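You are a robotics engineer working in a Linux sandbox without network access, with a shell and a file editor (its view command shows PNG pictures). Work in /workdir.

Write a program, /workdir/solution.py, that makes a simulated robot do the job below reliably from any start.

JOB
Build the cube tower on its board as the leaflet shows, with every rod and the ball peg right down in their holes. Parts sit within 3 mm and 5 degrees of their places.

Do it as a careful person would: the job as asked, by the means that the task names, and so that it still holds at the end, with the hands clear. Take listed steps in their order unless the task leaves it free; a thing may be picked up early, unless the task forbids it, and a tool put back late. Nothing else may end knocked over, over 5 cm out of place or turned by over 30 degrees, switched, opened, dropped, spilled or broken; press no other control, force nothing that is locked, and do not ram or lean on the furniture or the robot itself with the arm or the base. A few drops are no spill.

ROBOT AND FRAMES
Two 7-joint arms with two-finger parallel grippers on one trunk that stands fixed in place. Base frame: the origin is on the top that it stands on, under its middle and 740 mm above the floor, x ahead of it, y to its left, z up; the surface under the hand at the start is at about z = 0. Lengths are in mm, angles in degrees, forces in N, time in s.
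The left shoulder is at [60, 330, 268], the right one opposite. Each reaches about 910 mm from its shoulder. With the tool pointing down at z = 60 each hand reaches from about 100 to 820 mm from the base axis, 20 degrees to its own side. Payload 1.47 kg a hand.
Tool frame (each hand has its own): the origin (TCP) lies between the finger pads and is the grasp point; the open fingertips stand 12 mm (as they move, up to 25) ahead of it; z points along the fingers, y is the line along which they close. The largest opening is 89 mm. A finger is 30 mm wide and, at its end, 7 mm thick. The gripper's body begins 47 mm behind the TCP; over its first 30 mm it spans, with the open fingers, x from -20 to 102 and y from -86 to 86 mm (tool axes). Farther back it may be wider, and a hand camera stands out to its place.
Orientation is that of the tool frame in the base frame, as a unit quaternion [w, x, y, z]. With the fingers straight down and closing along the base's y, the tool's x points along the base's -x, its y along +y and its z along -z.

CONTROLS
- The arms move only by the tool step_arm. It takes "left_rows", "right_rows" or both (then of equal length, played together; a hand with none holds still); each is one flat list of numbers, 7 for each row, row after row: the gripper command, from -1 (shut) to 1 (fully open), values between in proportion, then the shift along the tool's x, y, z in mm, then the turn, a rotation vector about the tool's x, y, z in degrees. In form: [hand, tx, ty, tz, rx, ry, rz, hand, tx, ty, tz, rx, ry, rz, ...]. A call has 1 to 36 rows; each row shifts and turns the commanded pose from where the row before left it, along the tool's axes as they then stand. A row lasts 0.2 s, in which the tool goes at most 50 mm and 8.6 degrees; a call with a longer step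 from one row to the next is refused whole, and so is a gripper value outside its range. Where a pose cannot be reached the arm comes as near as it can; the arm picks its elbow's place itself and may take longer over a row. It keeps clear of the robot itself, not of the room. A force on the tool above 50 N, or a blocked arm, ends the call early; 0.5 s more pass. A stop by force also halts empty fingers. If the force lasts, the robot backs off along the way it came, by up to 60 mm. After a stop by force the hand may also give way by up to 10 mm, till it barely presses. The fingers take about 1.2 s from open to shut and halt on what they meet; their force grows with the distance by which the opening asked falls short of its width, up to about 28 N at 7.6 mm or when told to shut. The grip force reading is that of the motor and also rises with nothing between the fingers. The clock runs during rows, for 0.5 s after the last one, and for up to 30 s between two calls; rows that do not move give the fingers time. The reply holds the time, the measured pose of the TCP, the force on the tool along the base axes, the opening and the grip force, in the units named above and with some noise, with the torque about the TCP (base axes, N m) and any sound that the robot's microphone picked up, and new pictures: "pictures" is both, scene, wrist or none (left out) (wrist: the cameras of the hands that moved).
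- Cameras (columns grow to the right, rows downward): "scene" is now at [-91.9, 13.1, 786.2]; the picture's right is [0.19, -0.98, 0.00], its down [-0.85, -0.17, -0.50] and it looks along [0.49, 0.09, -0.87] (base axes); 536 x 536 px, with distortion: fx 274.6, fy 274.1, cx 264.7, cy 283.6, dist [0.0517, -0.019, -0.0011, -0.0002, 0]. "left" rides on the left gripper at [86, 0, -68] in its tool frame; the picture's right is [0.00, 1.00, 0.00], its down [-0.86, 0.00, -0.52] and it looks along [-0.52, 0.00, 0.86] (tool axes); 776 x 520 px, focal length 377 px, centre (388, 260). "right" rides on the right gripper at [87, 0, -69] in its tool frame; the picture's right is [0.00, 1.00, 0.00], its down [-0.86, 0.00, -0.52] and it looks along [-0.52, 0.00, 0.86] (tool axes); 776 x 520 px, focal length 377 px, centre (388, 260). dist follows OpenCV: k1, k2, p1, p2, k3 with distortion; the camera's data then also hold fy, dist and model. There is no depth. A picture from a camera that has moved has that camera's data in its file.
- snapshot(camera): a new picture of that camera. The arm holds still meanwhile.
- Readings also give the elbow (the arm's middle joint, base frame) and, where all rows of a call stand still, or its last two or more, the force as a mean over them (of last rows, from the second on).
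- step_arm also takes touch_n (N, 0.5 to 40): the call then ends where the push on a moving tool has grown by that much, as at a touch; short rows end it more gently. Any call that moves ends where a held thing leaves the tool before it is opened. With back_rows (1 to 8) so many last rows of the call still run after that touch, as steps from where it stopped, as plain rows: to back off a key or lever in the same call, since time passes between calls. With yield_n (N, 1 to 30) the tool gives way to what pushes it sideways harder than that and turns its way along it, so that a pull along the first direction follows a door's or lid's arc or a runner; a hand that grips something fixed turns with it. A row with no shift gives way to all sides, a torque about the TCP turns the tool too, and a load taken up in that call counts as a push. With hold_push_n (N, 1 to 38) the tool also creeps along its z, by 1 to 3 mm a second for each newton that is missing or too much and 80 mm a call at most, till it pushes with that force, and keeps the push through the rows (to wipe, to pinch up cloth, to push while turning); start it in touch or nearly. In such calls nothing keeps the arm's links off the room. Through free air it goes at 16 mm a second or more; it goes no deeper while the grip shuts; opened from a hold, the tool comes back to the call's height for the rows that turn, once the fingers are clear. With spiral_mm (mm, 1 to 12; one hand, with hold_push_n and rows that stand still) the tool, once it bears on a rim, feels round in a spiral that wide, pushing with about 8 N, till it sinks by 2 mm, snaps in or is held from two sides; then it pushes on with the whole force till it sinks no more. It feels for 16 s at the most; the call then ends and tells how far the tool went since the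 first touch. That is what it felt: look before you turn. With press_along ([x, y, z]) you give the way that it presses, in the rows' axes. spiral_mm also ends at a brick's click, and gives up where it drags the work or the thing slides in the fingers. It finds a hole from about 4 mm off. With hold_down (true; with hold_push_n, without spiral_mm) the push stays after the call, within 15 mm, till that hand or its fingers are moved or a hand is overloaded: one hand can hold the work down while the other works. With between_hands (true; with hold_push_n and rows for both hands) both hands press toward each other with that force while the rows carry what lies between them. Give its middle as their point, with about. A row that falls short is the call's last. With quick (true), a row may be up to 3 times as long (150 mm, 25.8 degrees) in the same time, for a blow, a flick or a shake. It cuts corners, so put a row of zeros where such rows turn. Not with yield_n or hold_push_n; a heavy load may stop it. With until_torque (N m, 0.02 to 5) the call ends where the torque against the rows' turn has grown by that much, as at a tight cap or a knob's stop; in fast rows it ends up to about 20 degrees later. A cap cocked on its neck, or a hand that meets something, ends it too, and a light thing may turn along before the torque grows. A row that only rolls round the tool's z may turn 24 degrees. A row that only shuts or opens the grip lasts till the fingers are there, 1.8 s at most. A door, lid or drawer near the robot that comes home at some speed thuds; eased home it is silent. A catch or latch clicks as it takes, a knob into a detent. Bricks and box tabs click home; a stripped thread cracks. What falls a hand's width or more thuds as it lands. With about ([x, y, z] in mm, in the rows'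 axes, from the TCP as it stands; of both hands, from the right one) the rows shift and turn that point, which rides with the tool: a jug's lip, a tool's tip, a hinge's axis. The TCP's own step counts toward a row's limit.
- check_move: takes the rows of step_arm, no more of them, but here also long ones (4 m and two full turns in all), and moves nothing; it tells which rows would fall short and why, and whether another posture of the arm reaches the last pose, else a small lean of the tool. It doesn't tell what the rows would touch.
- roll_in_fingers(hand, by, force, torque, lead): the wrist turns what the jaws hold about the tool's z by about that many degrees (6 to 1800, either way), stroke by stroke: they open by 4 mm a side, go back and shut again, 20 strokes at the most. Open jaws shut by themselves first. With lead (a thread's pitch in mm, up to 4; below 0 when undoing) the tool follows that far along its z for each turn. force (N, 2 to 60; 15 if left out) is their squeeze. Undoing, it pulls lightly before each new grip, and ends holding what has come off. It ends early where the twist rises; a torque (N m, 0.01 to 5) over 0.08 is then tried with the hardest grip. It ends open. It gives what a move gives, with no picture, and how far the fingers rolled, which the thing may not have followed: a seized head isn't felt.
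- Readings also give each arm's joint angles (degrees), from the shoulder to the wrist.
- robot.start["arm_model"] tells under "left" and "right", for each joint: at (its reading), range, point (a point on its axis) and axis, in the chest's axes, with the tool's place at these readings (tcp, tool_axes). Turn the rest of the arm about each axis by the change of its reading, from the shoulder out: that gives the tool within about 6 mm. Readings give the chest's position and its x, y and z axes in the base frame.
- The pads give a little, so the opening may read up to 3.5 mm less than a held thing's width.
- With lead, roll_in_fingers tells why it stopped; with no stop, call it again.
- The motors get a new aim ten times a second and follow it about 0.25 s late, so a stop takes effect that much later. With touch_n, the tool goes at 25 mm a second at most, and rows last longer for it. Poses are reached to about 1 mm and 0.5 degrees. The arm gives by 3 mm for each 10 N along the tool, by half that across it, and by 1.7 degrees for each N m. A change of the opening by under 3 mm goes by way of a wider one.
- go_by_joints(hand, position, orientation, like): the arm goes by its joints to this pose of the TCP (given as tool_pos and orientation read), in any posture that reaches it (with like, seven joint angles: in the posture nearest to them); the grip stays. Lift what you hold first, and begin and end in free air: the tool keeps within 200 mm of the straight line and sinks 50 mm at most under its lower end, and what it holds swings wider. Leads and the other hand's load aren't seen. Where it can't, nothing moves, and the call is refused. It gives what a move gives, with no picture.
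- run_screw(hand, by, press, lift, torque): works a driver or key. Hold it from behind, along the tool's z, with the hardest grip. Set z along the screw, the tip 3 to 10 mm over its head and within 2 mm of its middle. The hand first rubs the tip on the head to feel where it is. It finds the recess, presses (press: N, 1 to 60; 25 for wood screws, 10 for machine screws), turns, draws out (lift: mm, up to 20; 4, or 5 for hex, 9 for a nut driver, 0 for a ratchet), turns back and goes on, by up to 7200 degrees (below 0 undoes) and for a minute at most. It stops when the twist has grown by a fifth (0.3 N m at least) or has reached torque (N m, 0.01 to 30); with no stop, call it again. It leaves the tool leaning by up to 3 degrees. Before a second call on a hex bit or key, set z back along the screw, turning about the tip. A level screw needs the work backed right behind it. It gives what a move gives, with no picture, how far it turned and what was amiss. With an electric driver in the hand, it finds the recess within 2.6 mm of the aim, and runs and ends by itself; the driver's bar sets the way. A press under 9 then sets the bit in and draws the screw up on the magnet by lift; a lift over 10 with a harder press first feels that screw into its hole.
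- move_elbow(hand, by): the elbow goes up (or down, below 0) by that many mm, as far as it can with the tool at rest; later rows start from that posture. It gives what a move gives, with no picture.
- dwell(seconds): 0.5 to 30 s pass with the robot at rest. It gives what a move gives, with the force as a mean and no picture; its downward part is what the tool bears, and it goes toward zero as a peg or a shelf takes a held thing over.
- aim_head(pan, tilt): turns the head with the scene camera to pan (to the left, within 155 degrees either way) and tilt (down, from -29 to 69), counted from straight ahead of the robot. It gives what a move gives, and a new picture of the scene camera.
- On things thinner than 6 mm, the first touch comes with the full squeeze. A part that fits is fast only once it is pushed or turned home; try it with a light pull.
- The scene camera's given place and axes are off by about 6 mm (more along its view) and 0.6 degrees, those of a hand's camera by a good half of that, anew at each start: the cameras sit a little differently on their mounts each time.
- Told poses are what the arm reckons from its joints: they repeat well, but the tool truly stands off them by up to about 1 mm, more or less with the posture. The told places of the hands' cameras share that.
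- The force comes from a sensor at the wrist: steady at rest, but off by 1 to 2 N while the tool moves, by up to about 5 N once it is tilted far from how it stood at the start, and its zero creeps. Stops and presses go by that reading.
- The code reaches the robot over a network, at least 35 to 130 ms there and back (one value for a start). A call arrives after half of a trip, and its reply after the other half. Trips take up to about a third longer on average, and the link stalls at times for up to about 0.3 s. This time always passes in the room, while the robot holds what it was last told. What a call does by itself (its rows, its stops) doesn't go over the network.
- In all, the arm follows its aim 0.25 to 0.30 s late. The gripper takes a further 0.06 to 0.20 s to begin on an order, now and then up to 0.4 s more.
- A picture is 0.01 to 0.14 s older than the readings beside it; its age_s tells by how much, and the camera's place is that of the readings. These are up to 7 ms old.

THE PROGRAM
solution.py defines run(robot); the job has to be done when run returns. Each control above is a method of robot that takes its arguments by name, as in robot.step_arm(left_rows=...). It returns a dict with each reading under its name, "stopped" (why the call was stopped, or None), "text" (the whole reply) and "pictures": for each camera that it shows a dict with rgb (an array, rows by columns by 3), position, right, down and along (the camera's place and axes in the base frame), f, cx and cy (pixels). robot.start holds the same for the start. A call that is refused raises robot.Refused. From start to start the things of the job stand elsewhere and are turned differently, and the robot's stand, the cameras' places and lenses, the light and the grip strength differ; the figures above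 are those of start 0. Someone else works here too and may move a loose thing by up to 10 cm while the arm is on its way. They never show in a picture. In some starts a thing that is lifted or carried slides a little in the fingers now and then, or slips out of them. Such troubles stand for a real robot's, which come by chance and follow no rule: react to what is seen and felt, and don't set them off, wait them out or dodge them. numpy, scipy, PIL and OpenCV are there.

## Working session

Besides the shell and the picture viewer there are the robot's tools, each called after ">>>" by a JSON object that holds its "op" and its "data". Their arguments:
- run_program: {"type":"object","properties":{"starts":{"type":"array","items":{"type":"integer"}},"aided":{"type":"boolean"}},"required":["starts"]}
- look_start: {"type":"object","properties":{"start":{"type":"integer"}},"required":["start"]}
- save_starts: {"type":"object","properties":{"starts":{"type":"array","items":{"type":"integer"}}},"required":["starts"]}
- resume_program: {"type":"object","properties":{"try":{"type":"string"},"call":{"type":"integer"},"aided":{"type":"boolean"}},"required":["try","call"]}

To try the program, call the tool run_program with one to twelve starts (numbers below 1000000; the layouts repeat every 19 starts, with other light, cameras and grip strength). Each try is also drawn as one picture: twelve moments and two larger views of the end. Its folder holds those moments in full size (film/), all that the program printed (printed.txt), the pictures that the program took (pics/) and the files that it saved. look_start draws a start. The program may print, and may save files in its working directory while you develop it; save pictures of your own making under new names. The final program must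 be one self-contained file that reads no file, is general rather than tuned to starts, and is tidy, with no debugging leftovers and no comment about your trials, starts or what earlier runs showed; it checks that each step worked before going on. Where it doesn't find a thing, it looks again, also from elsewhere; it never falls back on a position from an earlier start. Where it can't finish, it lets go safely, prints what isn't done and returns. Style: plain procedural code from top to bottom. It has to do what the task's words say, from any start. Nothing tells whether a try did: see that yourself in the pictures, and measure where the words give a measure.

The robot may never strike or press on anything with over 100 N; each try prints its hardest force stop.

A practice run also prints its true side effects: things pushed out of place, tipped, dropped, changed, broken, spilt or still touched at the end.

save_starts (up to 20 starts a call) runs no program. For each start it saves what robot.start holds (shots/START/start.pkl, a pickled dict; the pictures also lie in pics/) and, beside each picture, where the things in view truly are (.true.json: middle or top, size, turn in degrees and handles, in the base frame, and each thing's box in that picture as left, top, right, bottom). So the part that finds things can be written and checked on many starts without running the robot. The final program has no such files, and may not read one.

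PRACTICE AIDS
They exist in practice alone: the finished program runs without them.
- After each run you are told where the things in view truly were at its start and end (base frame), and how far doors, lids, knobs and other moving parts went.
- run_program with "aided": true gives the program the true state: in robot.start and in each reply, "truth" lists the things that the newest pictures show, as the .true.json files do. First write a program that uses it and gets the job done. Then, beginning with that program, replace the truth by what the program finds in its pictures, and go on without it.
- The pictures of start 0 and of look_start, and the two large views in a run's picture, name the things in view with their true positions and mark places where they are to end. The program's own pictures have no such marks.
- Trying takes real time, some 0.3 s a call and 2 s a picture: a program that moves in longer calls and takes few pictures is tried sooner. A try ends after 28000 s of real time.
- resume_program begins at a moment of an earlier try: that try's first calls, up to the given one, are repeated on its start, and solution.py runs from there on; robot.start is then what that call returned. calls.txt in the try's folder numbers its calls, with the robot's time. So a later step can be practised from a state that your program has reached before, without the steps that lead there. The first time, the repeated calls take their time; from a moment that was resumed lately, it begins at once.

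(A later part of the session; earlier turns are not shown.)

```bash
cd /workdir; cat src/55_match.py src/57_things.py src/58_fallen.py
```

```text
# ---------------------------------------------------------------- finding patterns

def patch(half_x, half_y, height, hollow=None, spacing=2.0):
    """Points that fill a level rectangle; with hollow, only a border this wide."""
    points = plane_grid(*(np.linspace(-half, half, int(2 * half / spacing) + 1)
                          for half in (half_x, half_y)), height).reshape(-1, 3)
    if hollow is None:
        return points
    return points[(np.abs(points[:, :2]) >= (half_x - hollow, half_y - hollow)).any(1)]


def copies(points, places):
    return (np.asarray(places, float)[:, None] + points).reshape(-1, 3)


def match(views, area, step, yaws, layers):
    """Scores a pattern at each yaw and place in an area (x from, x to, y from, y to).

    A layer of the pattern is a look, points at one height, and the weight of their mean.
    """
    xs, ys = np.arange(area[0], area[1], step), np.arange(area[2], area[3], step)
    scores = np.zeros((len(yaws), len(xs), len(ys)), np.float32)
    for name, points, weight in layers:
        reach = int(np.linalg.norm(points[:, :2], axis=1).max() / step) + 1
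        wider = [axis[0] + step * np.arange(-reach, len(axis) + reach) for axis in (xs, ys)]
        grid, total, count = plane_grid(*wider, points[0, 2]), 0, 1e-3
        for view in views:
            pixels = project(view, grid)
            trust = sample(view.clear, pixels) * unit(view.T[:3, 3] - grid)[..., 2] ** 4
            total, count = total + trust * sample(looks(view, name), pixels), count + trust
        flat = np.float32(total / count)
        for score, yaw in zip(scores, yaws):
            cells = np.round(apply(pose(turn=(0, 0, yaw)), points)[:, :2] / step).astype(int)
            kernel = np.zeros((2 * reach + 1, 2 * reach + 1), np.float32)
            np.add.at(kernel, tuple(cells.T + reach), weight / len(points))
            score += cv2.filter2D(flat, -1, kernel)[reach:-reach, reach:-reach]
    return SimpleNamespace(scores=scores, xs=xs, ys=ys, yaws=yaws)


def around(point, reach):
    return point[0] - reach, point[0] + reach, point[1] - reach, point[1] + reach


def peaks(found, least, spacing=20.0, most=12):
    """The best places of a match, as (score, pose on the table), best first."""
    best, yaw = found.scores.max(0), found.scores.argmax(0)
    results = []
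    while best.max() > least and len(results) < most:
        i, j = np.unravel_index(best.argmax(), best.shape)
        place = pose((found.xs[i], found.ys[j], 0), (0, 0, found.yaws[yaw[i, j]]))
        results.append((float(best[i, j]), place))
        best[np.hypot(found.xs[:, None] - found.xs[i], found.ys - found.ys[j]) < spacing] = -np.inf
    return results


def find_board(view):
    layers = [("wood", patch(85, 85, 20), 1), ("wood", patch(118, 118, 20, hollow=22), -1)]
    for _, T in peaks(match([view], (150, 650, -400, 400), 4, np.arange(-45, 45, 5), layers), 0.6):
        return thing("board", shifted(T, UP * BOARD_HALF[2]))
    return None


def calibrate(board, views):
    """From pictures of the board's holes: the board, and how the camera sits on its mount."""
    holes = BOARD_HOLES + (0, 0, 9)
    layers = [("hole", copies(3 * ring(8), holes), 1), ("hole", copies(9 * ring(12), holes), -1)]
    yaws = heading(board.T[:3, 0]) + np.arange(-8, 8.1, 1)
    sightings = []
    for view in views:
        view.T = view.told
        for _, T in peaks(match([view], around(board.T[:2, 3], 40), 1, yaws, layers), 0.4, most=1):
            seen = refine(thing("board", shifted(T, UP * 10)), [view], [3, 3, 3, 1, 1, 1], 3)
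            if seen.support > 0.6:
                sightings.append(seek_edges(view, seen, 1.0))
                start = shifted(T, UP * 10)
    if len(sightings) < 3:
        return None, None

    def parts(values):
        return (pose(3.5 * values[:3], 0.4 * values[3:6]),
                start @ pose((*values[6:8], 0), UP * values[8]))

    def residuals(values, scale):
        fix, T = parts(values)
        for edges in sightings:
            edges.view.T = edges.view.told @ fix
        off = np.concatenate([misses(edges, T) for edges in sightings])
        return np.r_[4 * values[:6], forgiving(off, scale)]

    values = np.zeros(9)
    for scale in (6.0, 1.0):
        values = least_squares(residuals, values, args=(scale,), method="lm").x
    residuals(values, 1.0)
    fix, T = parts(values)
    print("   calibration", [np.median(np.abs(misses(e, T))).round(2) for e in sightings])  # dbg
    if max(np.median(np.abs(misses(edges, T))) for edges in sightings) > 2:
        return None, None
    return thing("board", T), fix


def find_leaflet(views, board):
    """The leaflet, by the thin lines of its grid."""
    layers = [("line", patch(202, 0, 0) + apply(SHEET, (0, row, 0)), 0.125) for row in LEAFLET_ROWS]
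    for row in np.linspace(20, 256, 8):
        layers.append(("line", apply(SHEET, [(u, row, 0) for u in LEAFLET_COLUMNS]), 0.0625))
    x, y = board.T[:2, 3]
    found = peaks(match(views, (x + 120, x + 400, y - 300, y + 300), 2.5,
                        np.arange(-105, -74.9, 1), layers), 0.3, 30, 2)
    find_leaflet.debug = [(round(s, 2), T[:2, 3].round(), round(heading(T[:3, 0]))) for s, T in found]  # dbg
    return thing("leaflet", found[0][1]) if found else None


def find_wall(views):
    """The y of the dark line where the table meets the wall on the left, or None."""
    ys, found = np.arange(380, 900, 3.0), []
    for view in views:
        pixels = project(view, plane_grid(np.arange(100, 740, 6.0), ys, 0))
        light = np.log(sample(view.rgb, pixels, outside=1.0).mean(2))
        shown = sample(view.clear, pixels) > 0.99
        groove = np.minimum(light[:, :-16], light[:, 16:]) - light[:, 8:-8]
        groove = (np.clip(groove, 0, 0.3) * (shown[:, :-16] & shown[:, 16:])).mean(0)
        found.append((groove.max(), ys[8 + groove.argmax()]))
    find_wall.debug = found  # dbg
    strength, y = max(found, default=(0, None))
    return y if strength > 0.09 else None


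# ---------------------------------------------------------------- finding the loose things

LEVEL = [5, 5, 0.7, 0.01, 0.01, 6]  # how far a thing that rests level may be off


def lacking(job, kind):
    held = [arm.load for arm in job.arm.values() if arm.load is not None]
    return KIT[kind] - sum(item.kind == kind for item in job.things + job.built + held)


def missing(job):
    return sum(lacking(job, kind) for kind in KIT)


def loose(job, kind):
    return [item for item in job.things if item.kind == kind]


def known(items, item):
    return any(other is item for other in items)


def forget(job, item):
    """Drops a thing, and the rods that stood in it, from what is known."""
    job.things = [other for other in job.things if other is not item and other.rack is not item]


def lose(job, item):
    """Forgets a thing that is not as it was thought to be, and notes where to look for it."""
    forget(job, item)
    job.lost_at = item.T[:3, 3]


def setbacks(job, item):
    """How many grasps have gone wrong at a part that lay like this one."""
    return sum(other.kind == item.kind and distance(other.T, item.T) < 8
               and abs(abs(other.T[2, 2]) - abs(item.T[2, 2])) < 0.3 for other in job.failed)


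def mask_leaflet(job, view):
    """Takes the leaflet, whose drawings have the parts' colours, out of a view."""
    for leaflet in loose(job, "leaflet"):
        sheet = patch(LEAFLET_WIDTH / 2, LEAFLET_HEIGHT / 2, 0, spacing=20)
        sheet = apply(leaflet.T @ SHEET, sheet + (0, LEAFLET_HEIGHT / 2, 0))
        ahead = sheet[(sheet - view.T[:3, 3]) @ view.T[:3, 2] > 40]
        if len(ahead) > 2:
            cover(view.clear, project(view, ahead), 0)
    return view


def screens(job, item):
    """What may hide a thing: the things near it, what the hands hold, the arms' feet, the mast."""
    blocks = [block(arm.foot, (0, 0, 260), 48) for arm in job.arm.values()]
    blocks.append(block(pose(), (0, 0, 260), 48))
    held = [thing(arm.load.kind, tool_pose(job, hand) @ arm.load.T)
            for hand, arm in job.arm.items() if arm.load is not None]
    for other in job.things + job.built + held:
        if (other is not item and other.kind != "leaflet" and distance(other.T, item.T) < 260
                and other.T[2, 3] > item.T[2, 3] - (45 if item.kind in ("rod", "peg") else 3)):
            blocks += blocks_of(other)
    return blocks


def is_new(job, item):
    """Whether a thing would be clear of the table and of all known things, but for their holes."""
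    if setbacks(job, item) > 1:
        return False
    if item.kind == "rack":
        points = patch(RACK_HALF[0] - 10, RACK_HALF[1] - 10, 0, spacing=15)
    else:
        points = balls_of(item.kind)[:, :3]
    points = apply(item.T, points)
    if item.kind in ("rod", "peg") and abs(item.T[2, 2]) > 0.9:
        points = points[points[:, 2] > item.T[2, 3] - 6]
    built = [other for other in job.built if item.kind not in CUBES or other.kind != "rod"]
    blocks = all_blocks(job.things + built)
    return points[:, 2].min() > 2 and gaps(points[None], 0, blocks).min() > 0


def turn_to_holes(job, item, views):
    """Turns a link's or cube's pose by a quarter, if its holes are seen on the other faces."""
    def darkness(T):
        values = []
        for view, x, side in product(views, CUBES[item.kind], (-1, 1)):
            mouth = np.array([x, 0, side * CUBE_HALF])
            points = apply(T, mouth + np.vstack([2.5 * ring(12), 10 * ring(12)]))
            eye, pixels = view.T[:3, 3], project(view, points)
            head_on = unit(eye - points[0]) @ T[:3, 2] * side
            blocks = screens(job, item) + blocks_of(thing(item.kind, T))
            if (head_on > 0.4 and sample(view.clear, pixels).min() > 0.99
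                    and not hidden(points[:12] + 2 * side * T[:3, 2], eye, blocks).any()):
                inner, outer = np.log(np.median(sample(view.rgb, pixels)[:, 0].reshape(2, 12), 1))
                values.append(head_on * np.clip(outer - inner - 0.3, -0.3, 0.3))
        return sum(values)

    turns = [(0, 0, 0), (90, 0, 0), (0, 90, 0)][:3 if item.kind == "cube" else 2]
    item.T = max((item.T @ pose(turn=turn) for turn in turns), key=darkness)


def best_fit(job, item, views, reach):
    """A thing refined in the views that show it best: near, whole and from above."""
    def worth(view):
        ray = view.T[:3, 3] - item.T[:3, 3]
        points = apply(item.T, outline(item.kind, apply(inverse(item.T), view.T[:3, 3]))[0][::5])
        share = sample(view.clear, project(view, points)).mean()
        return share ** 3 * ray[2] ** 2 / (ray @ ray) ** 1.5

    views = sorted(views, key=worth)[-2:]
    spread = [2, 2, 1, 2, 2, 2] if item.askew else LEVEL
    fits = [refine(item, [view], spread, reach, screens(job, item)) for view in views]
    fit = max(fits, key=lambda fit: fit.support * min(fit.share + 0.2, 1))
    if not item.askew:
        fit.T[2, 3] = item.T[2, 3]
    if item.kind in CUBES:
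        turn_to_holes(job, fit, views)
    return fit


def guesses(job, kind, views, area):
    """Rough poses at which the pictures have the colours of such a thing."""
    if kind == "rack":
        layers = [("wood", patch(63, 37, 20, spacing=3), 1),
                  ("wood", patch(80, 54, 10, hollow=9, spacing=3), -0.7)]
        found = peaks(match(views, area, 3, np.arange(0, 180, 6), layers), 0.35, 40, 10)
        return [shifted(T, UP * RACK_HALF[2]) for _, T in found]
    if kind == "peg":
        layers = [("yellow", 7 * ring(10) + 32 * UP, 1)]
        found = peaks(match(views, area, 2, [0], layers), 0.3, 25, 4)
        racks = [(rack, hole) for rack in loose(job, "rack") for hole in RACK_HOLES]
        homes = [rack.T @ pose(hole + UP * (PEG_REACH - RACK_DEPTH)) for rack, hole in racks]
        return [next((home for home in homes if distance(home, shifted(T, UP * 38)) < 12),
                     shifted(T, UP * PEG_REACH)) for _, T in found]
    places = np.outer(CUBES[kind], (1, 0, 0))
    layers = [(kind, copies(patch(12, 12, height, hollow=3), places), 0.5) for height in (2, 27)]
    layers.append((kind, copies(patch(21, 21, 14, hollow=3), places), -0.4))
    yaws = np.arange(0, 90, 10) if kind == "cube" else np.arange(0, 180, 4)
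    found = peaks(match(views, area, 2.5, yaws, layers), 0.42, 20, 10)
    return [shifted(T, UP * CUBE_HALF) for _, T in found]


def find(job, kind, views, area):
    """Adds the things of this kind that the views show in an area and that are not yet known."""
    hopes = [thing(kind, T) for T in guesses(job, kind, views, area)]
    fits = [best_fit(job, item, views, 6) for item in hopes if is_new(job, item)]
    find.debug = [(f.T[:3, 3].round(1), round(heading(f.T[:3, 0]), 1), round(f.support, 2), round(f.share, 2)) for f in fits]  # dbg
    for fit in sorted(fits, key=lambda fit: -fit.support):
        if fit.support > 0.55 and fit.share > 0.6 and is_new(job, fit) and lacking(job, kind):
            job.things.append(fit)


def rod_shows(job, rod, view):
    """Whether a rod stands in its rack's hole; None where the view cannot tell."""
    mouth, top = (apply(rod.T, 2.5 * ring(8) + UP * height) for height in (-13, ROD_HALF))
    both, eye = np.vstack([mouth, top]), view.T[:3, 3]
    above_rack = [item for item in screens(job, rod) if item[0] is not rod.rack.T]
    if (sample(view.clear, project(view, both)).min() < 1 or unit(eye - top[0])[2] < 0.7
            or hidden(both + UP, eye, above_rack).any()):
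        return None
    wood = sample(view.rgb, project(view, apply(rod.T, 14 * ring(16) - 12 * UP)))
    signs = (np.median(sample(view.rgb, project(view, mouth))[:, 1]) > 0.4 * np.median(wood[:, 1]),
             sample(looks(view, "wood"), project(view, top)).mean() < 0.4,
             refine(rod, [view], [0.5, 0.5, 0.5, 1, 1, 0.01], 2, screens(job, rod)).support > 0.38)
    return sum(signs) >= 2


def count_rods(job, rack, views):
    """Brings the rods of a rack up to date with its pose and with what the views show."""
    for index, hole in enumerate(RACK_HOLES):
        listed = [rod for rod in loose(job, "rod") if rod.rack is rack and rod.hole == index]
        rod = listed[0] if listed else thing("rod", None, rack=rack, hole=index)
        rod.T = rack.T @ pose(hole + UP * (ROD_HALF - RACK_DEPTH))
        if any(distance(peg.T, rod.T) < 15 for peg in loose(job, "peg")):
            forget(job, rod)
        elif listed or lacking(job, "rod") and is_new(job, rod):
            nearest = sorted(views, key=lambda view: distance(view.T, rod.T))
            answers = (rod_shows(job, rod, view) for view in nearest)
            there = next((answer for answer in answers if answer is not None), None)
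            if there and not listed:
                job.things.append(rod)
            elif listed and there is not None and not there:
                lose(job, rod)


def take_stock(job, views, area, kinds=("rack", "red", "brown", "cube", "peg")):
    """Looks in these views for all that is lacking and stands as it was laid out."""
    for kind in kinds:
        if lacking(job, kind):
            find(job, kind, views, area)
    for rack in loose(job, "rack"):
        count_rods(job, rack, views)


def check_things(job, views, point):
    """Measures anew the things round point, and forgets those that are no longer there."""
    for item in list(job.things):
        near = np.linalg.norm(item.T[:2, 3] - point[:2]) < 170
        if near and item.kind in KIT and item.rack is None:
            fit = best_fit(job, item, views, 4)
            if fit.share > 0.35 and fit.support > 0.55:
                item.T = fit.T
            elif fit.share > 0.6 and fit.support < (0.3 if item.kind == "rod" else 0.4):
                lose(job, item)


def update(job, view, point):
    """Checks the things round point against a close view, and finds again those that have moved."""
    check_things(job, [view], point)
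    take_stock(job, [view], around(point, 220))


# ---------------------------------------------------------------- finding a part that has fallen

ANY_WAY = [4, 4, 4, 6, 6, 6]  # how far a rough guess of a fallen part may be off


def plain_edges(job, view):
    """A mask that is 0 along the edges of the board and the racks, and 1 elsewhere."""
    mask = np.ones_like(view.clear)
    for item in [job.board] + loose(job, "rack"):
        half = blocks_of(item)[0][1]
        for points, _ in box_edges(np.zeros(3), half, apply(inverse(item.T), view.T[:3, 3])):
            pixels = np.clip(project(view, apply(item.T, points)), -4000, 4000)
            cv2.polylines(mask, [np.int32(pixels)], False, 0, 6)
    return mask


def bar_middles(view, radius, mask):
    """How much each pixel lies midway between two straight edges, at this distance from both."""
    colours = np.float32(cv2.GaussianBlur(view.rgb, (0, 0), 0.7) @ CONTRAST)
    slopes = [cv2.Sobel(colours, -1, *order, scale=1 / 8) for order in ((1, 0), (0, 1))]
    size, best = view.clear.shape[::-1], 0
    for x, y, _ in ring(24)[:12]:
        stroke = np.zeros((15, 15), np.float32)
        cv2.line(stroke, *np.int32(np.round(7 + np.outer((7, -7), (y, -x)))), 1)
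        slope = cv2.filter2D(slopes[0] * float(x) + slopes[1] * float(y), -1, stroke / stroke.sum())
        edge = cv2.dilate(mask * above(np.linalg.norm(slope, axis=2), 0.018, 0.02), np.ones((2, 2)))
        sides = [cv2.warpAffine(edge, np.array([[1, 0, by * x], [0, 1, by * y]]), size)
                 for by in (radius, -radius)]
        best = np.maximum(best, np.minimum(*sides))
    return best


def votes(job, kind, views, grid):
    """How much the views show, at each point of a grid, a piece of an unknown such part."""
    total, count = 0, 0.6
    blocks = all_blocks(item for item in job.things + job.built if item.kind in WIDTH)
    blocks += [block(arm.foot, (55, 55, 10)) for arm in job.arm.values()]
    for view in views:
        depth = (grid[..., 0, :].mean((0, 1)) - view.T[:3, 3]) @ view.T[:3, 2]
        scale = view.focal[0] / (depth - 15)
        if kind == "rod":
            likeness = bar_middles(view, ROD_RADIUS * scale, plain_edges(job, view))
        else:
            likeness = cv2.GaussianBlur(looks(view, kind), (0, 0), 8 * scale)
        unknown = view.clear.copy()
        for T, half, rounding, _ in blocks:
            cover(unknown, project(view, apply(T, CORNERS * (half + rounding + 1))), 0)
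        pixels = project(view, grid)
        trust = sample(unknown, pixels)
        total, count = total + trust * sample(likeness, pixels), count + trust
    return total / count


def lying(middle, axis, along):
    """The pose at middle whose y is level, and whose x (along 0) or z (along 2) is axis."""
    level = unit(np.cross(UP, axis) + (0, 1e-6, 0))
    T = pose(middle)
    T[:3, :3] = np.transpose([axis, level, np.cross(axis, level)] if along == 0
                             else [np.cross(level, axis), level, axis])
    return T


def rough_poses(job, kind, views, point, reach):
    """Poses near point, in any attitude, at which the views may show such a part; best first."""
    step = np.array([2.0, 2.0, 3.0]) * (1 if kind == "rod" else 1.5)
    corner = np.array([point[0] - reach, point[1] - reach, 5 if kind == "rod" else 13])
    tower = [item.T[2, 3] for item in job.built if distance(item.T, pose(point)) < reach + 150]
    top = max([40] + tower) + 45
    size = ((2 * reach, 2 * reach, top) / step).astype(int)
    grid = corner + np.moveaxis(np.indices(size), 0, -1) * step
    volume = np.pad(votes(job, kind, views, grid) - 0.0004 * grid[..., 2], 1)
    marks = np.linspace(-18, 18, 7) if kind == "rod" else np.array(CUBES.get(kind, [0.0]))
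    first = 0 if kind == "rod" else marks[0]
    rises = np.radians(np.arange(-40, 41, 10)) if len(marks) > 1 else []
    axes = np.vstack([UP] + [ring(36 if kind == "rod" else 90) * np.cos(rise) + UP * np.sin(rise)
                             for rise in rises])
    anchors = np.column_stack(np.unravel_index(np.argsort(-volume, axis=None)[:3000], volume.shape))
    scores = np.zeros((len(anchors), len(axes)))
    for mark in marks - first:
        cells = np.clip(anchors[:, None] + np.round(mark * axes / step).astype(int), 0, size + 1)
        scores += volume[tuple(np.moveaxis(cells, -1, 0))] / len(marks)
    scores += 0.02 * (np.abs(axes[:, 2]) % 1 < 0.01)
    axes, scores = axes[scores.argmax(1)], scores.max(1)
    middles = corner + (anchors - 1) * step - first * axes
    poses = []
    while scores.max() > 0.25 and len(poses) < (10 if kind == "rod" else 4):
        k = scores.argmax()
        poses.append(lying(middles[k], axes[k], 0 if len(marks) in (2, 3) else 2))
        scores[np.linalg.norm(middles - middles[k], axis=1) < 12] = 0
    return poses


def resting_poses(job, kind, T):
    """Poses near T in which a part would rest level: on the table, on a thing or in a hole."""
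    floors, poses, middle = [0.0], [], T[:3, 3]
    reach = PEG_REACH if kind == "peg" else ROD_HALF
    for item in job.things + job.built:
        if item.kind in CUBES or item.kind in ("board", "rack"):
            floors += [place[2, 3] + half[2] for place, half, _, _ in blocks_of(item)
                       if (np.abs(apply(inverse(place), middle)) < half)[:2].all()]
            depth = RACK_DEPTH if item.kind == "rack" else HOLE_DEPTH
            if kind == "peg" or kind == "rod" and item.kind != "rack":
                poses += [pose(hole + UP * (reach - depth)) for hole in holes_of(item)
                          if np.linalg.norm((hole - middle)[:2]) < 6]
    for floor in floors:
        foot = np.array([*middle[:2], floor])
        if kind in CUBES:
            poses += [pose(foot + UP * CUBE_HALF, UP * (heading(T[:3, 0]) + yaw))
                      for yaw in ((0, 30, 60) if kind == "cube" else (0,))]
        elif kind == "rod" and abs(T[2, 2]) < 0.9:
            poses.append(lying(foot + UP * ROD_RADIUS, unit(T[:3, 2] * (1, 1, 0)), 2))
        else:
            poses.append(pose(foot + UP * reach))
        if kind == "peg":
            poses += [lying(foot + UP * BALL_RADIUS, unit(axis + UP / 4), 2) for axis in ring(18)]
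    return [place for place in poses if abs(place[2, 3] - middle[2]) < (25 if kind == "rod" else 9)]


def askew_poses(kind, T):
    """The ways in which a part may be turned that a rough pose leaves open."""
    if kind == "peg":
        return [T] + [lying(T[:3, 3], unit(axis + UP), 2) for axis in ring(8)]
    axis = UP if kind == "cube" else np.array([1, 0, 0])
    return [T] if kind == "rod" else [T @ pose(turn=axis * angle) for angle in (0, 30, -30)]


def fit_fallen(job, item, views, level):
    """A part fitted to several views, level or askew; its support is that of the two best."""
    blocks = screens(job, item)
    fit = refine(item, views, LEVEL if level else ANY_WAY, 5, blocks)
    if level:
        fit.T[2, 3] = item.T[2, 3]
    if item.kind in CUBES:
        turn_to_holes(job, fit, views)
    singles = [refine(fit, [view], [0.6] * 6, 2, blocks) for view in views]
    supports = sorted([0] + [one.support * min(1, one.share + 0.4) for one in singles])
    fit.support = np.mean(supports[-2:]) - (0 if level else 0.1)
    fit.fitting = sum(one.fitting for one in singles)
    fit.fallen, fit.askew = True, not level
    return fit


def rests(job, item):
    """Whether a part touches the table or another thing, and lies on this side of the wall."""
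    balls = balls_of(item.kind)
    centres = apply(item.T, balls[:, :3])
    blocks = all_blocks(job.things + job.built)
    gap = min((centres[:, 2] - balls[:, 3]).min(), gaps(centres[None], balls[:, 3], blocks).min())
    return gap < 3 and centres[:, 1].max() < job.wall + 8


def find_fallen(job, kind, views, point, least):
    """Adds a part of this kind that several views show near point, however it lies."""
    hopes = [(slot.T, True) for slot in job.slots[:1] if slot.kind == kind]
    for rough in rough_poses(job, kind, views, point, 170.0):
        hopes += [(T, True) for T in resting_poses(job, kind, rough)]
        hopes += [(T, False) for T in askew_poses(kind, rough)]
    fits = [fit_fallen(job, thing(kind, T), views, level) for T, level in hopes]
    fits = [fit for fit in fits if fit.support > least and is_new(job, fit) and rests(job, fit)]
    find_fallen.debug = fits  # dbg
    if fits:
        job.things.append(max(fits, key=lambda fit: fit.support * fit.fitting ** 0.3))
        best = job.things[-1]; print("  fallen", kind, best.T[:3, 3].round(1), round(angle_between(best.T[:3, 2], UP)), best.askew, round(best.support, 2))  # dbg
```

```bash
cd /workdir; cat src/60_start.py src/70_grasp.py
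```

```text
# ---------------------------------------------------------------- getting to know the table

def look(job, hand, goals):
    """A picture from the first of these tool poses that the hand can get to: none, or one."""
    take_turn(job, hand)
    return [mask_leaflet(job, hand_view(job, hand))] if go_to_any(job, hand, goals) else []


def bearing(job, hand, point):
    """The yaw at which the wrist is in the middle of its range, with the hand over point."""
    return heading(np.asarray(point) - job.arm[hand].shoulder)


def look_down(job, hand, point, reach=380.0, turn=0.0):
    """A picture of the table round this point, from above."""
    ahead = bearing(job, hand, point) + turn
    return look(job, hand, [viewpoint(job, hand, point, reach + more, ahead + by, lean)
                            for more, lean in ((0, -6), (0, 6), (90, -6), (180, -6))
                            for by in (0, 50, -50, 100, -100)])


def locate_board(job):
    """Finds the board roughly with the scene camera, turning the head if need be."""
    for pan in (None, 0, 25, -25):
        reply = job.reading if pan is None else job.robot.aim_head(pan=pan, tilt=58)
        view = new_view(reply["pictures"]["scene"])
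        job.board = find_board(view)
        if job.board is not None:
            return view
    raise Trouble("the board is not to be seen")


def move_tower(job, old, new):
    """Notes that the whole tower has slid on the table, taking a part of it from old to new."""
    turn = pose(turn=UP * turn_between(old, new)[2])
    slide = shifted(turn, (new[:3, 3] - apply(turn, old[:3, 3])) * (1, 1, 0))
    for item in [job.board] + job.built + job.slots:
        item.T = slide @ item.T


def locate_tower(job, hand):
    """Measures anew where the board stands, from above."""
    board = job.board
    reach = 360 + max(item.T[2, 3] for item in [board] + job.built)
    layers = [("wood", patch(87, 87, 20, hollow=16), 1),
              ("wood", patch(104, 104, 10, hollow=8), -1)]
    yaws = heading(board.T[:3, 0]) + np.arange(-44, 45, 2)
    views = []
    for turn in (0, 80, -80):
        views += look_down(job, hand, board.T[:3, 3], reach, turn)
    if views:
        for _, T in peaks(match(views, around(board.T[:2, 3], 130), 2, yaws, layers), 0.3, most=1):
            move_tower(job, board.T, T)
            fit = refine(board, views, LEVEL, 5, screens(job, board))
            print("   tower", _, fit.T[:3, 3].round(1), heading(fit.T[:3, 0]), fit.support, fit.share)  # dbg
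            move_tower(job, board.T, fit.T)


def locate_wall(job):
    """Looks for the wall while the left arm is over the board, where it does not hide it."""
    for pan in (None, 30, 55):
        reply = (job.robot.snapshot(camera="scene") if pan is None
                 else job.robot.aim_head(pan=pan, tilt=50))
        wall = find_wall([new_view(reply["pictures"]["scene"])])
        if wall is not None:
            job.wall = wall - 10
            return


def learn_camera(job, hand):
    """Measures the board, and how the hand's camera sits, in pictures from several sides."""
    for more in (0, 40, 20):
        middle, views = job.board.T[:3, 3], []
        ahead = bearing(job, hand, middle)
        for turn, height, back in ((-100, 190, 0), (0, 110, 0), (100, 190, 0), (0, 220, 50)):
            goals = [pointing_down(middle + UP * (height + more + up), ahead + turn * share)
                     for up in (0, 60) for share in (1, 0.6)]
            views += look(job, hand, [goal @ pose((-back, 0, 0)) for goal in goals])
        board, fix = calibrate(job.board, views)
        if board is not None:
            job.arm[hand].camera_fix, job.board.T = fix, board.T
            return
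        locate_tower(job, hand)
    raise Trouble("the %s camera does not make out the board's holes" % hand)


def locate_leaflet(job, hand):
    views = []
    for aside in (0, 150, -150):
        point = job.board.T[:3, 3] + (300, aside, 60)
        views += look(job, hand, [viewpoint(job, hand, point, 440, 180 + by * SIDE[hand], lean)
                                  for lean in (20, 10) for by in (10, 30, 50)])
        leaflet = find_leaflet(views, job.board)
        if leaflet is not None:
            job.things.append(leaflet)
            job.unseen = job.unseen[:1]
            return


def table_area(job):
    x, y = job.board.T[:2, 3]
    return max(x - 380, 10), x + 440, y - 590, y + 590


def survey(job, hand, turn=0.0, reach=380.0):
    """Pictures of this hand's side of the table."""
    x, y = job.board.T[:2, 3]
    views = []
    for ahead, aside in ((-120, 150), (-120, 400), (130, 400), (130, 150)):
        views += look_down(job, hand, (x + ahead, y + SIDE[hand] * aside, 0), reach, turn)
    return views


def inspect(job, point, turn, least):
    """Looks from three sides for all that is lacking round a point of the table."""
    hand = job.busy if SIDE[job.busy] * point[1] > -130 else OTHER[job.busy]
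    take_turn(job, hand)
    set_grip(job, hand, 89.0)
    views = []
    for reach, by in ((280, 0), (300, 90), (300, -90)):
        views += look_down(job, hand, point, reach, turn + by)
    if not views:
        return
    check_things(job, views, point)
    take_stock(job, views, around(point, 300), ["rack"])
    for kind in WIDTH:
        if lacking(job, kind) and len(views) > 1:
            find_fallen(job, kind, views, point, least)
    take_stock(job, views, around(point, 300))


def search(job):
    """Looks for what is lacking: where something was last lost, then farther and farther off."""
    x, y = job.board.T[:2, 3]
    start = (job.board.T[:3, 3] if job.lost_at is None else job.lost_at) * (1, 1, 0)
    spots = plane_grid((max(x - 200, 130), x + 20, x + 220), y + np.arange(-450, 451, 225), 0)
    spots = [start] + sorted(spots.reshape(-1, 3), key=lambda spot: np.linalg.norm(spot - start))
    for turn, least in ((0, 0.5), (45, 0.42)):
        for spot in spots:
            if missing(job):
                inspect(job, spot, turn, least)
        if missing(job) and not turn:
            job.things, job.failed = [item for item in job.things if not item.fallen], []
    job.given_up = missing(job)


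def learn_table(job):
    view = locate_board(job)
    centres, radii, _ = robot_balls(job.arm["left"], joints(job, "left")[None], 89.0)
    job.wall = max((find_wall([view]) or 465) - 10, (centres[0, :, 1] + radii).max() + 11)
    x, y = job.board.T[:2, 3]
    job.things.append(job.board)
    job.unseen = [block(pose(), (3000, 3000, 60)), block(pose((x + 350, y, 0)), (150, 400, 135)),
                  block(pose((x + 400, y, 0)), (125, 400, 265))]
    learn_camera(job, "left")
    locate_wall(job)
    locate_leaflet(job, "left")
    views = survey(job, "left")
    job.wall = (find_wall(views) or job.wall + 6) - 6
    learn_camera(job, "right")
    take_stock(job, views + survey(job, "right"), table_area(job))
    for turn, hand in product((70, -70), HANDS[::-1]):
        if missing(job):
            take_stock(job, survey(job, hand, turn, 330), table_area(job))
    job.unseen = job.unseen[1:]


# ---------------------------------------------------------------- choosing a grasp

TURNS = {"rod": 18, "peg": 18, "cube": 4, "red": 2, "brown": 2}  # in how many ways it looks alike
DETOUR = 200  # the cost of setting a part down to grip it anew
LEANS = (0, -12, 12, -24, 24, -36, -48)
FINGER_LEVEL = {"rod": -3, "peg": -12, "cube": -10, "red": -10, "brown": -10}
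SIDE_LEANS = {"rod": (-90, -80, -70), "peg": (-90, -75, -60), "cube": (-90, -75, -60)}


def new_grip(kind, lean, level, roll=0, yaw=0):
    """A tool pose in a part's frame; the fingers reach down to level, and not past the part's side.

    Only a grip that is neither rolled nor turned serves to put the part in.
    """
    sine, cosine = abs(np.sin(np.radians(lean))), np.cos(np.radians(lean))
    beyond = 10 * sine + 15 * cosine + 1 - WIDTH[kind] / 2 if lean <= -60 else 0
    pad = (-max(beyond, 0), 0, level + 10 * cosine + 15 * sine)
    T = pose(turn=(roll, 0, 0)) @ pointing_down(pad, yaw, lean) @ pose((0, 0, -15))
    return SimpleNamespace(T=T, width=WIDTH[kind], direct=roll == yaw == 0)


def grips_on(kind):
    """Grips from above; and from the side, for a part that has fallen over."""
    grips = [new_grip(kind, lean, FINGER_LEVEL[kind]) for lean in LEANS]
    grips += [new_grip(kind, lean, -10) for lean in SIDE_LEANS.get(kind, ())]
    if kind == "rod":
        grips.append(new_grip(kind, -90, 8))
    elif kind == "red":
        grips += [new_grip(kind, 0, 6.5, roll, 90) for roll in range(-90, 91, 30)]
        grips += [new_grip(kind, lean, 2, roll) for lean in (0, -30) for roll in (90, -90)]
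    elif kind == "brown":
        grips += [new_grip(kind, lean, -5, roll)
                  for lean in (0, -24) for roll in (90, 60, 30, -30, -60, -90)]
    return grips


def pinches(kind):
    """Wherever the fingers can close on a part: the point, the direction and the width."""
    across = ring(24)[:12]
    if kind in CUBES:
        faces = np.eye(3)[0 if kind == "cube" else 1:]
        return [((x, 0, 0), axis, 2 * CUBE_HALF) for x in CUBES[kind] for axis in faces]
    if kind == "rod":
        sides = [(UP * z, axis, 2 * ROD_RADIUS) for z in (-18, 0, 18) for axis in across]
        return sides + [(0 * UP, UP, 2 * ROD_HALF)]
    ball = [(0 * UP, unit(axis + rise * UP), 2 * BALL_RADIUS)
            for axis in ring(18) for rise in (0.1, 0.6, 1.5)]
    return ball + [(-22 * UP, axis, 2 * ROD_RADIUS) for axis in across]


def odd_grips(item, blocks):
    """Grips that just get a part out of a tight spot, each with its cost."""
    choices = np.array(list(product((0, 180), range(-60, 61, 15), (0, -5, 5, -10, 10), (9, 4))))
    moves = np.array([pose(turn=UP * flip) @ pose(turn=(0, lean, 0)) @ pose((aside, 0, depth))
                      for flip, lean, aside, depth in choices])
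    near = [one for one in blocks if gaps(item.T[None, None, :3, 3], 0, [one]) < 260]
    found = []
    for point, axis, width in pinches(item.kind):
        axis = item.T[:3, :3] @ axis
        level = pointing_down(apply(item.T, point), heading(axis) + 90)
        frame = placed(pose(turn=turn_onto(level[:3, 1], axis)) @ level, level[:3, 3])
        tools = frame @ moves @ pose((0, 0, -fingertip(width)))
        tilts = angle_between(tools[:, :3, 2], -UP)
        if tilts.min() < 55:
            room = hand_gaps(tools, width + 5, near).min(1)
            costs = 0.3 * tilts + abs(choices[:, 2]) - 2 * choices[:, 3] - 4 * np.minimum(room, 4)
            found += [(costs[k] + 40, SimpleNamespace(T=inverse(item.T) @ tools[k], width=width,
                                                      direct=False))
                      for k in np.flatnonzero((room >= 0) & (tilts < 65))]
    return sorted(found, key=lambda option: option[0])[:80]


def alike(kind, T):
    """The poses in which a part looks as it does at T."""
    flips = (0,) if kind == "peg" else (0, 180)
    return [T @ pose(turn=(flip, 0, 0)) @ pose(turn=UP * yaw)
            for flip in flips for yaw in np.arange(TURNS[kind]) * 360 / TURNS[kind]]


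def approach(tool, way):
    return np.array([shifted(tool, way * by) for by in (HOVER, 38, 25, 14, 6, 0)])


def way_out(tool, opening, blocks, load):
    """The direction in which a hand gets clear: up, or else back along its fingers; or None."""
    for way in (upward(tool), -tool[:3, 2]):
        room = hand_gaps(approach(tool, way), opening, blocks, load)
        if (room >= np.minimum(room[-1] - 1, 0)).all():
            return way
    return None


def own_blocks(item):
    """A part as an obstacle to the hand that takes it."""
    return [(T, half, rounding, -3.0) for T, half, rounding, _ in blocks_of(item)]


def best_station(job, hand, places, grip, blocks, plays=(16, 8), item=None):
    """Of these poses of a part, the one at which a hand with this grip has most room.

    The hand has to get there and back. Gives the cost, the part's pose, the opening of the
    fingers, the way off the part and the posture at HOVER along that way; or None.
    """
    options, own = [], [] if item is None else own_blocks(item)
    for place, play in product(places, plays):
        tool, opening = place @ grip.T, grip.width + play
        way = upward(tool)
        if item is not None and item.fallen:
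            way = way_out(tool, opening, blocks, thing(item.kind, inverse(grip.T)))
        if way is None:
            continue
        room = hand_gaps(approach(tool, way), opening, blocks + own).min(0)
        if room.min() >= 0:
            twist = abs((facing(tool) - bearing(job, hand, tool[:3, 3]) + 180) % 360 - 180)
            cost = 4 * max(0, 6 - room[2:].min()) + (16 - play) + 0.03 * twist
            options.append(SimpleNamespace(cost=cost, place=place, opening=opening, way=way))
    best = None
    for option in sorted(options, key=lambda option: option.cost):
        if best is not None and option.cost > best.cost - 4:
            break
        poses = approach(option.place @ grip.T, option.way)[[0, 2, 5]]
        option.posture, effort = best_posture(job, hand, poses, option.opening, blocks)
        option.cost += effort
        if option.cost < (np.inf if best is None else best.cost):
            best = option
    return best


def put_station(job, hand, slot, grip, blocks):
    places = [place for place in alike(slot.kind, slot.T) if place[2, 2] > 0]
    return best_station(job, hand, places, grip, blocks) if grip.direct else None


def grip_options(job, item, tight):
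    """The grips that come at a part from above, each with a cost and the poses that it suits."""
    places, options = alike(item.kind, item.T), []
    for grip in grips_on(item.kind):
        tilts = np.array([tilt(place @ grip.T) for place in places])
        cost = 0.45 * tilts.min() + (0.15 * tilt(grip.T) if grip.direct else DETOUR)
        if tilts.min() < 50:
            options.append((cost, grip, np.array(places)[tilts < tilts.min() + 8]))
    if tight:
        blocks = obstacles(job, job.busy, item, True, True) + own_blocks(item)
        options += [(cost + DETOUR, grip, [item.T]) for cost, grip in odd_grips(item, blocks)]
    return options


def plan_grasp(job, item, slot, hands, tight=False):
    """The hand and grip with which a part is best taken up and put in its slot, or None.

    Where no grip does both, the part will first be set down elsewhere, which is a detour.
    Where there is no room at all, the fingers may pass more tightly and grip it anyhow.
    """
    hands = sorted(hands, key=lambda hand: np.linalg.norm(job.arm[hand].shoulder - item.T[:3, 3]))
    options = [(cost + 8 * hands.index(hand) + 60 * tight, hand, grip, places)
               for cost, grip, places in grip_options(job, item, tight) for hand in hands]
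    best = None
    for cost, hand, grip, places in sorted(options, key=lambda option: option[0]):
        if best is not None and cost > best.cost - 4:
            break
        blocks = obstacles(job, hand, item, job.busy == hand, tight)
        station = best_station(job, hand, places, grip, blocks, (8, 5) if tight else (16, 8), item)
        if station is not None and (best is None or cost + station.cost < best.cost):
            put = put_station(job, hand, slot, grip, obstacles(job, hand, item, job.busy == hand))
            cost += station.cost + (DETOUR * grip.direct if put is None else put.cost)
            if best is None or cost < best.cost:
                best = SimpleNamespace(cost=cost, hand=hand, grip=grip, take=station, item=item,
                                       tight=tight)
    return best if best or tight else plan_grasp(job, item, slot, hands, True)


def choose_part(job, slot, hands=HANDS):
    """A grasp on a part for this slot; those near the tower go first, while it is still low."""
    def off_board(item):
        return np.abs(apply(inverse(job.board.T), item.T[:3, 3])[:2]).max() - BOARD_HALF[0]

    items, plans = loose(job, slot.kind), []
    for item in sorted(items, key=lambda item: off_board(item) + 300 * setbacks(job, item)):
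        plan = plan_grasp(job, item, slot, hands)
        if plan is not None:
            in_the_way = item.fallen and off_board(item) < 60 and setbacks(job, item) < 2
            if plan.cost < 45 or in_the_way:
                return plan
            plans.append(plan)
    return min(plans, key=lambda plan: plan.cost + 60 * setbacks(job, plan.item), default=None)


def slots_of(job):
    """The leaflet's places, in order, each with its kind of part and its pose."""
    foot = shifted(job.board.T, -UP * BOARD_HALF[2])
    return [thing(kind, foot @ pose((x, y, height), (0, 0, direction)))
            for kind, places, height, direction in STEPS for x, y in places]
```

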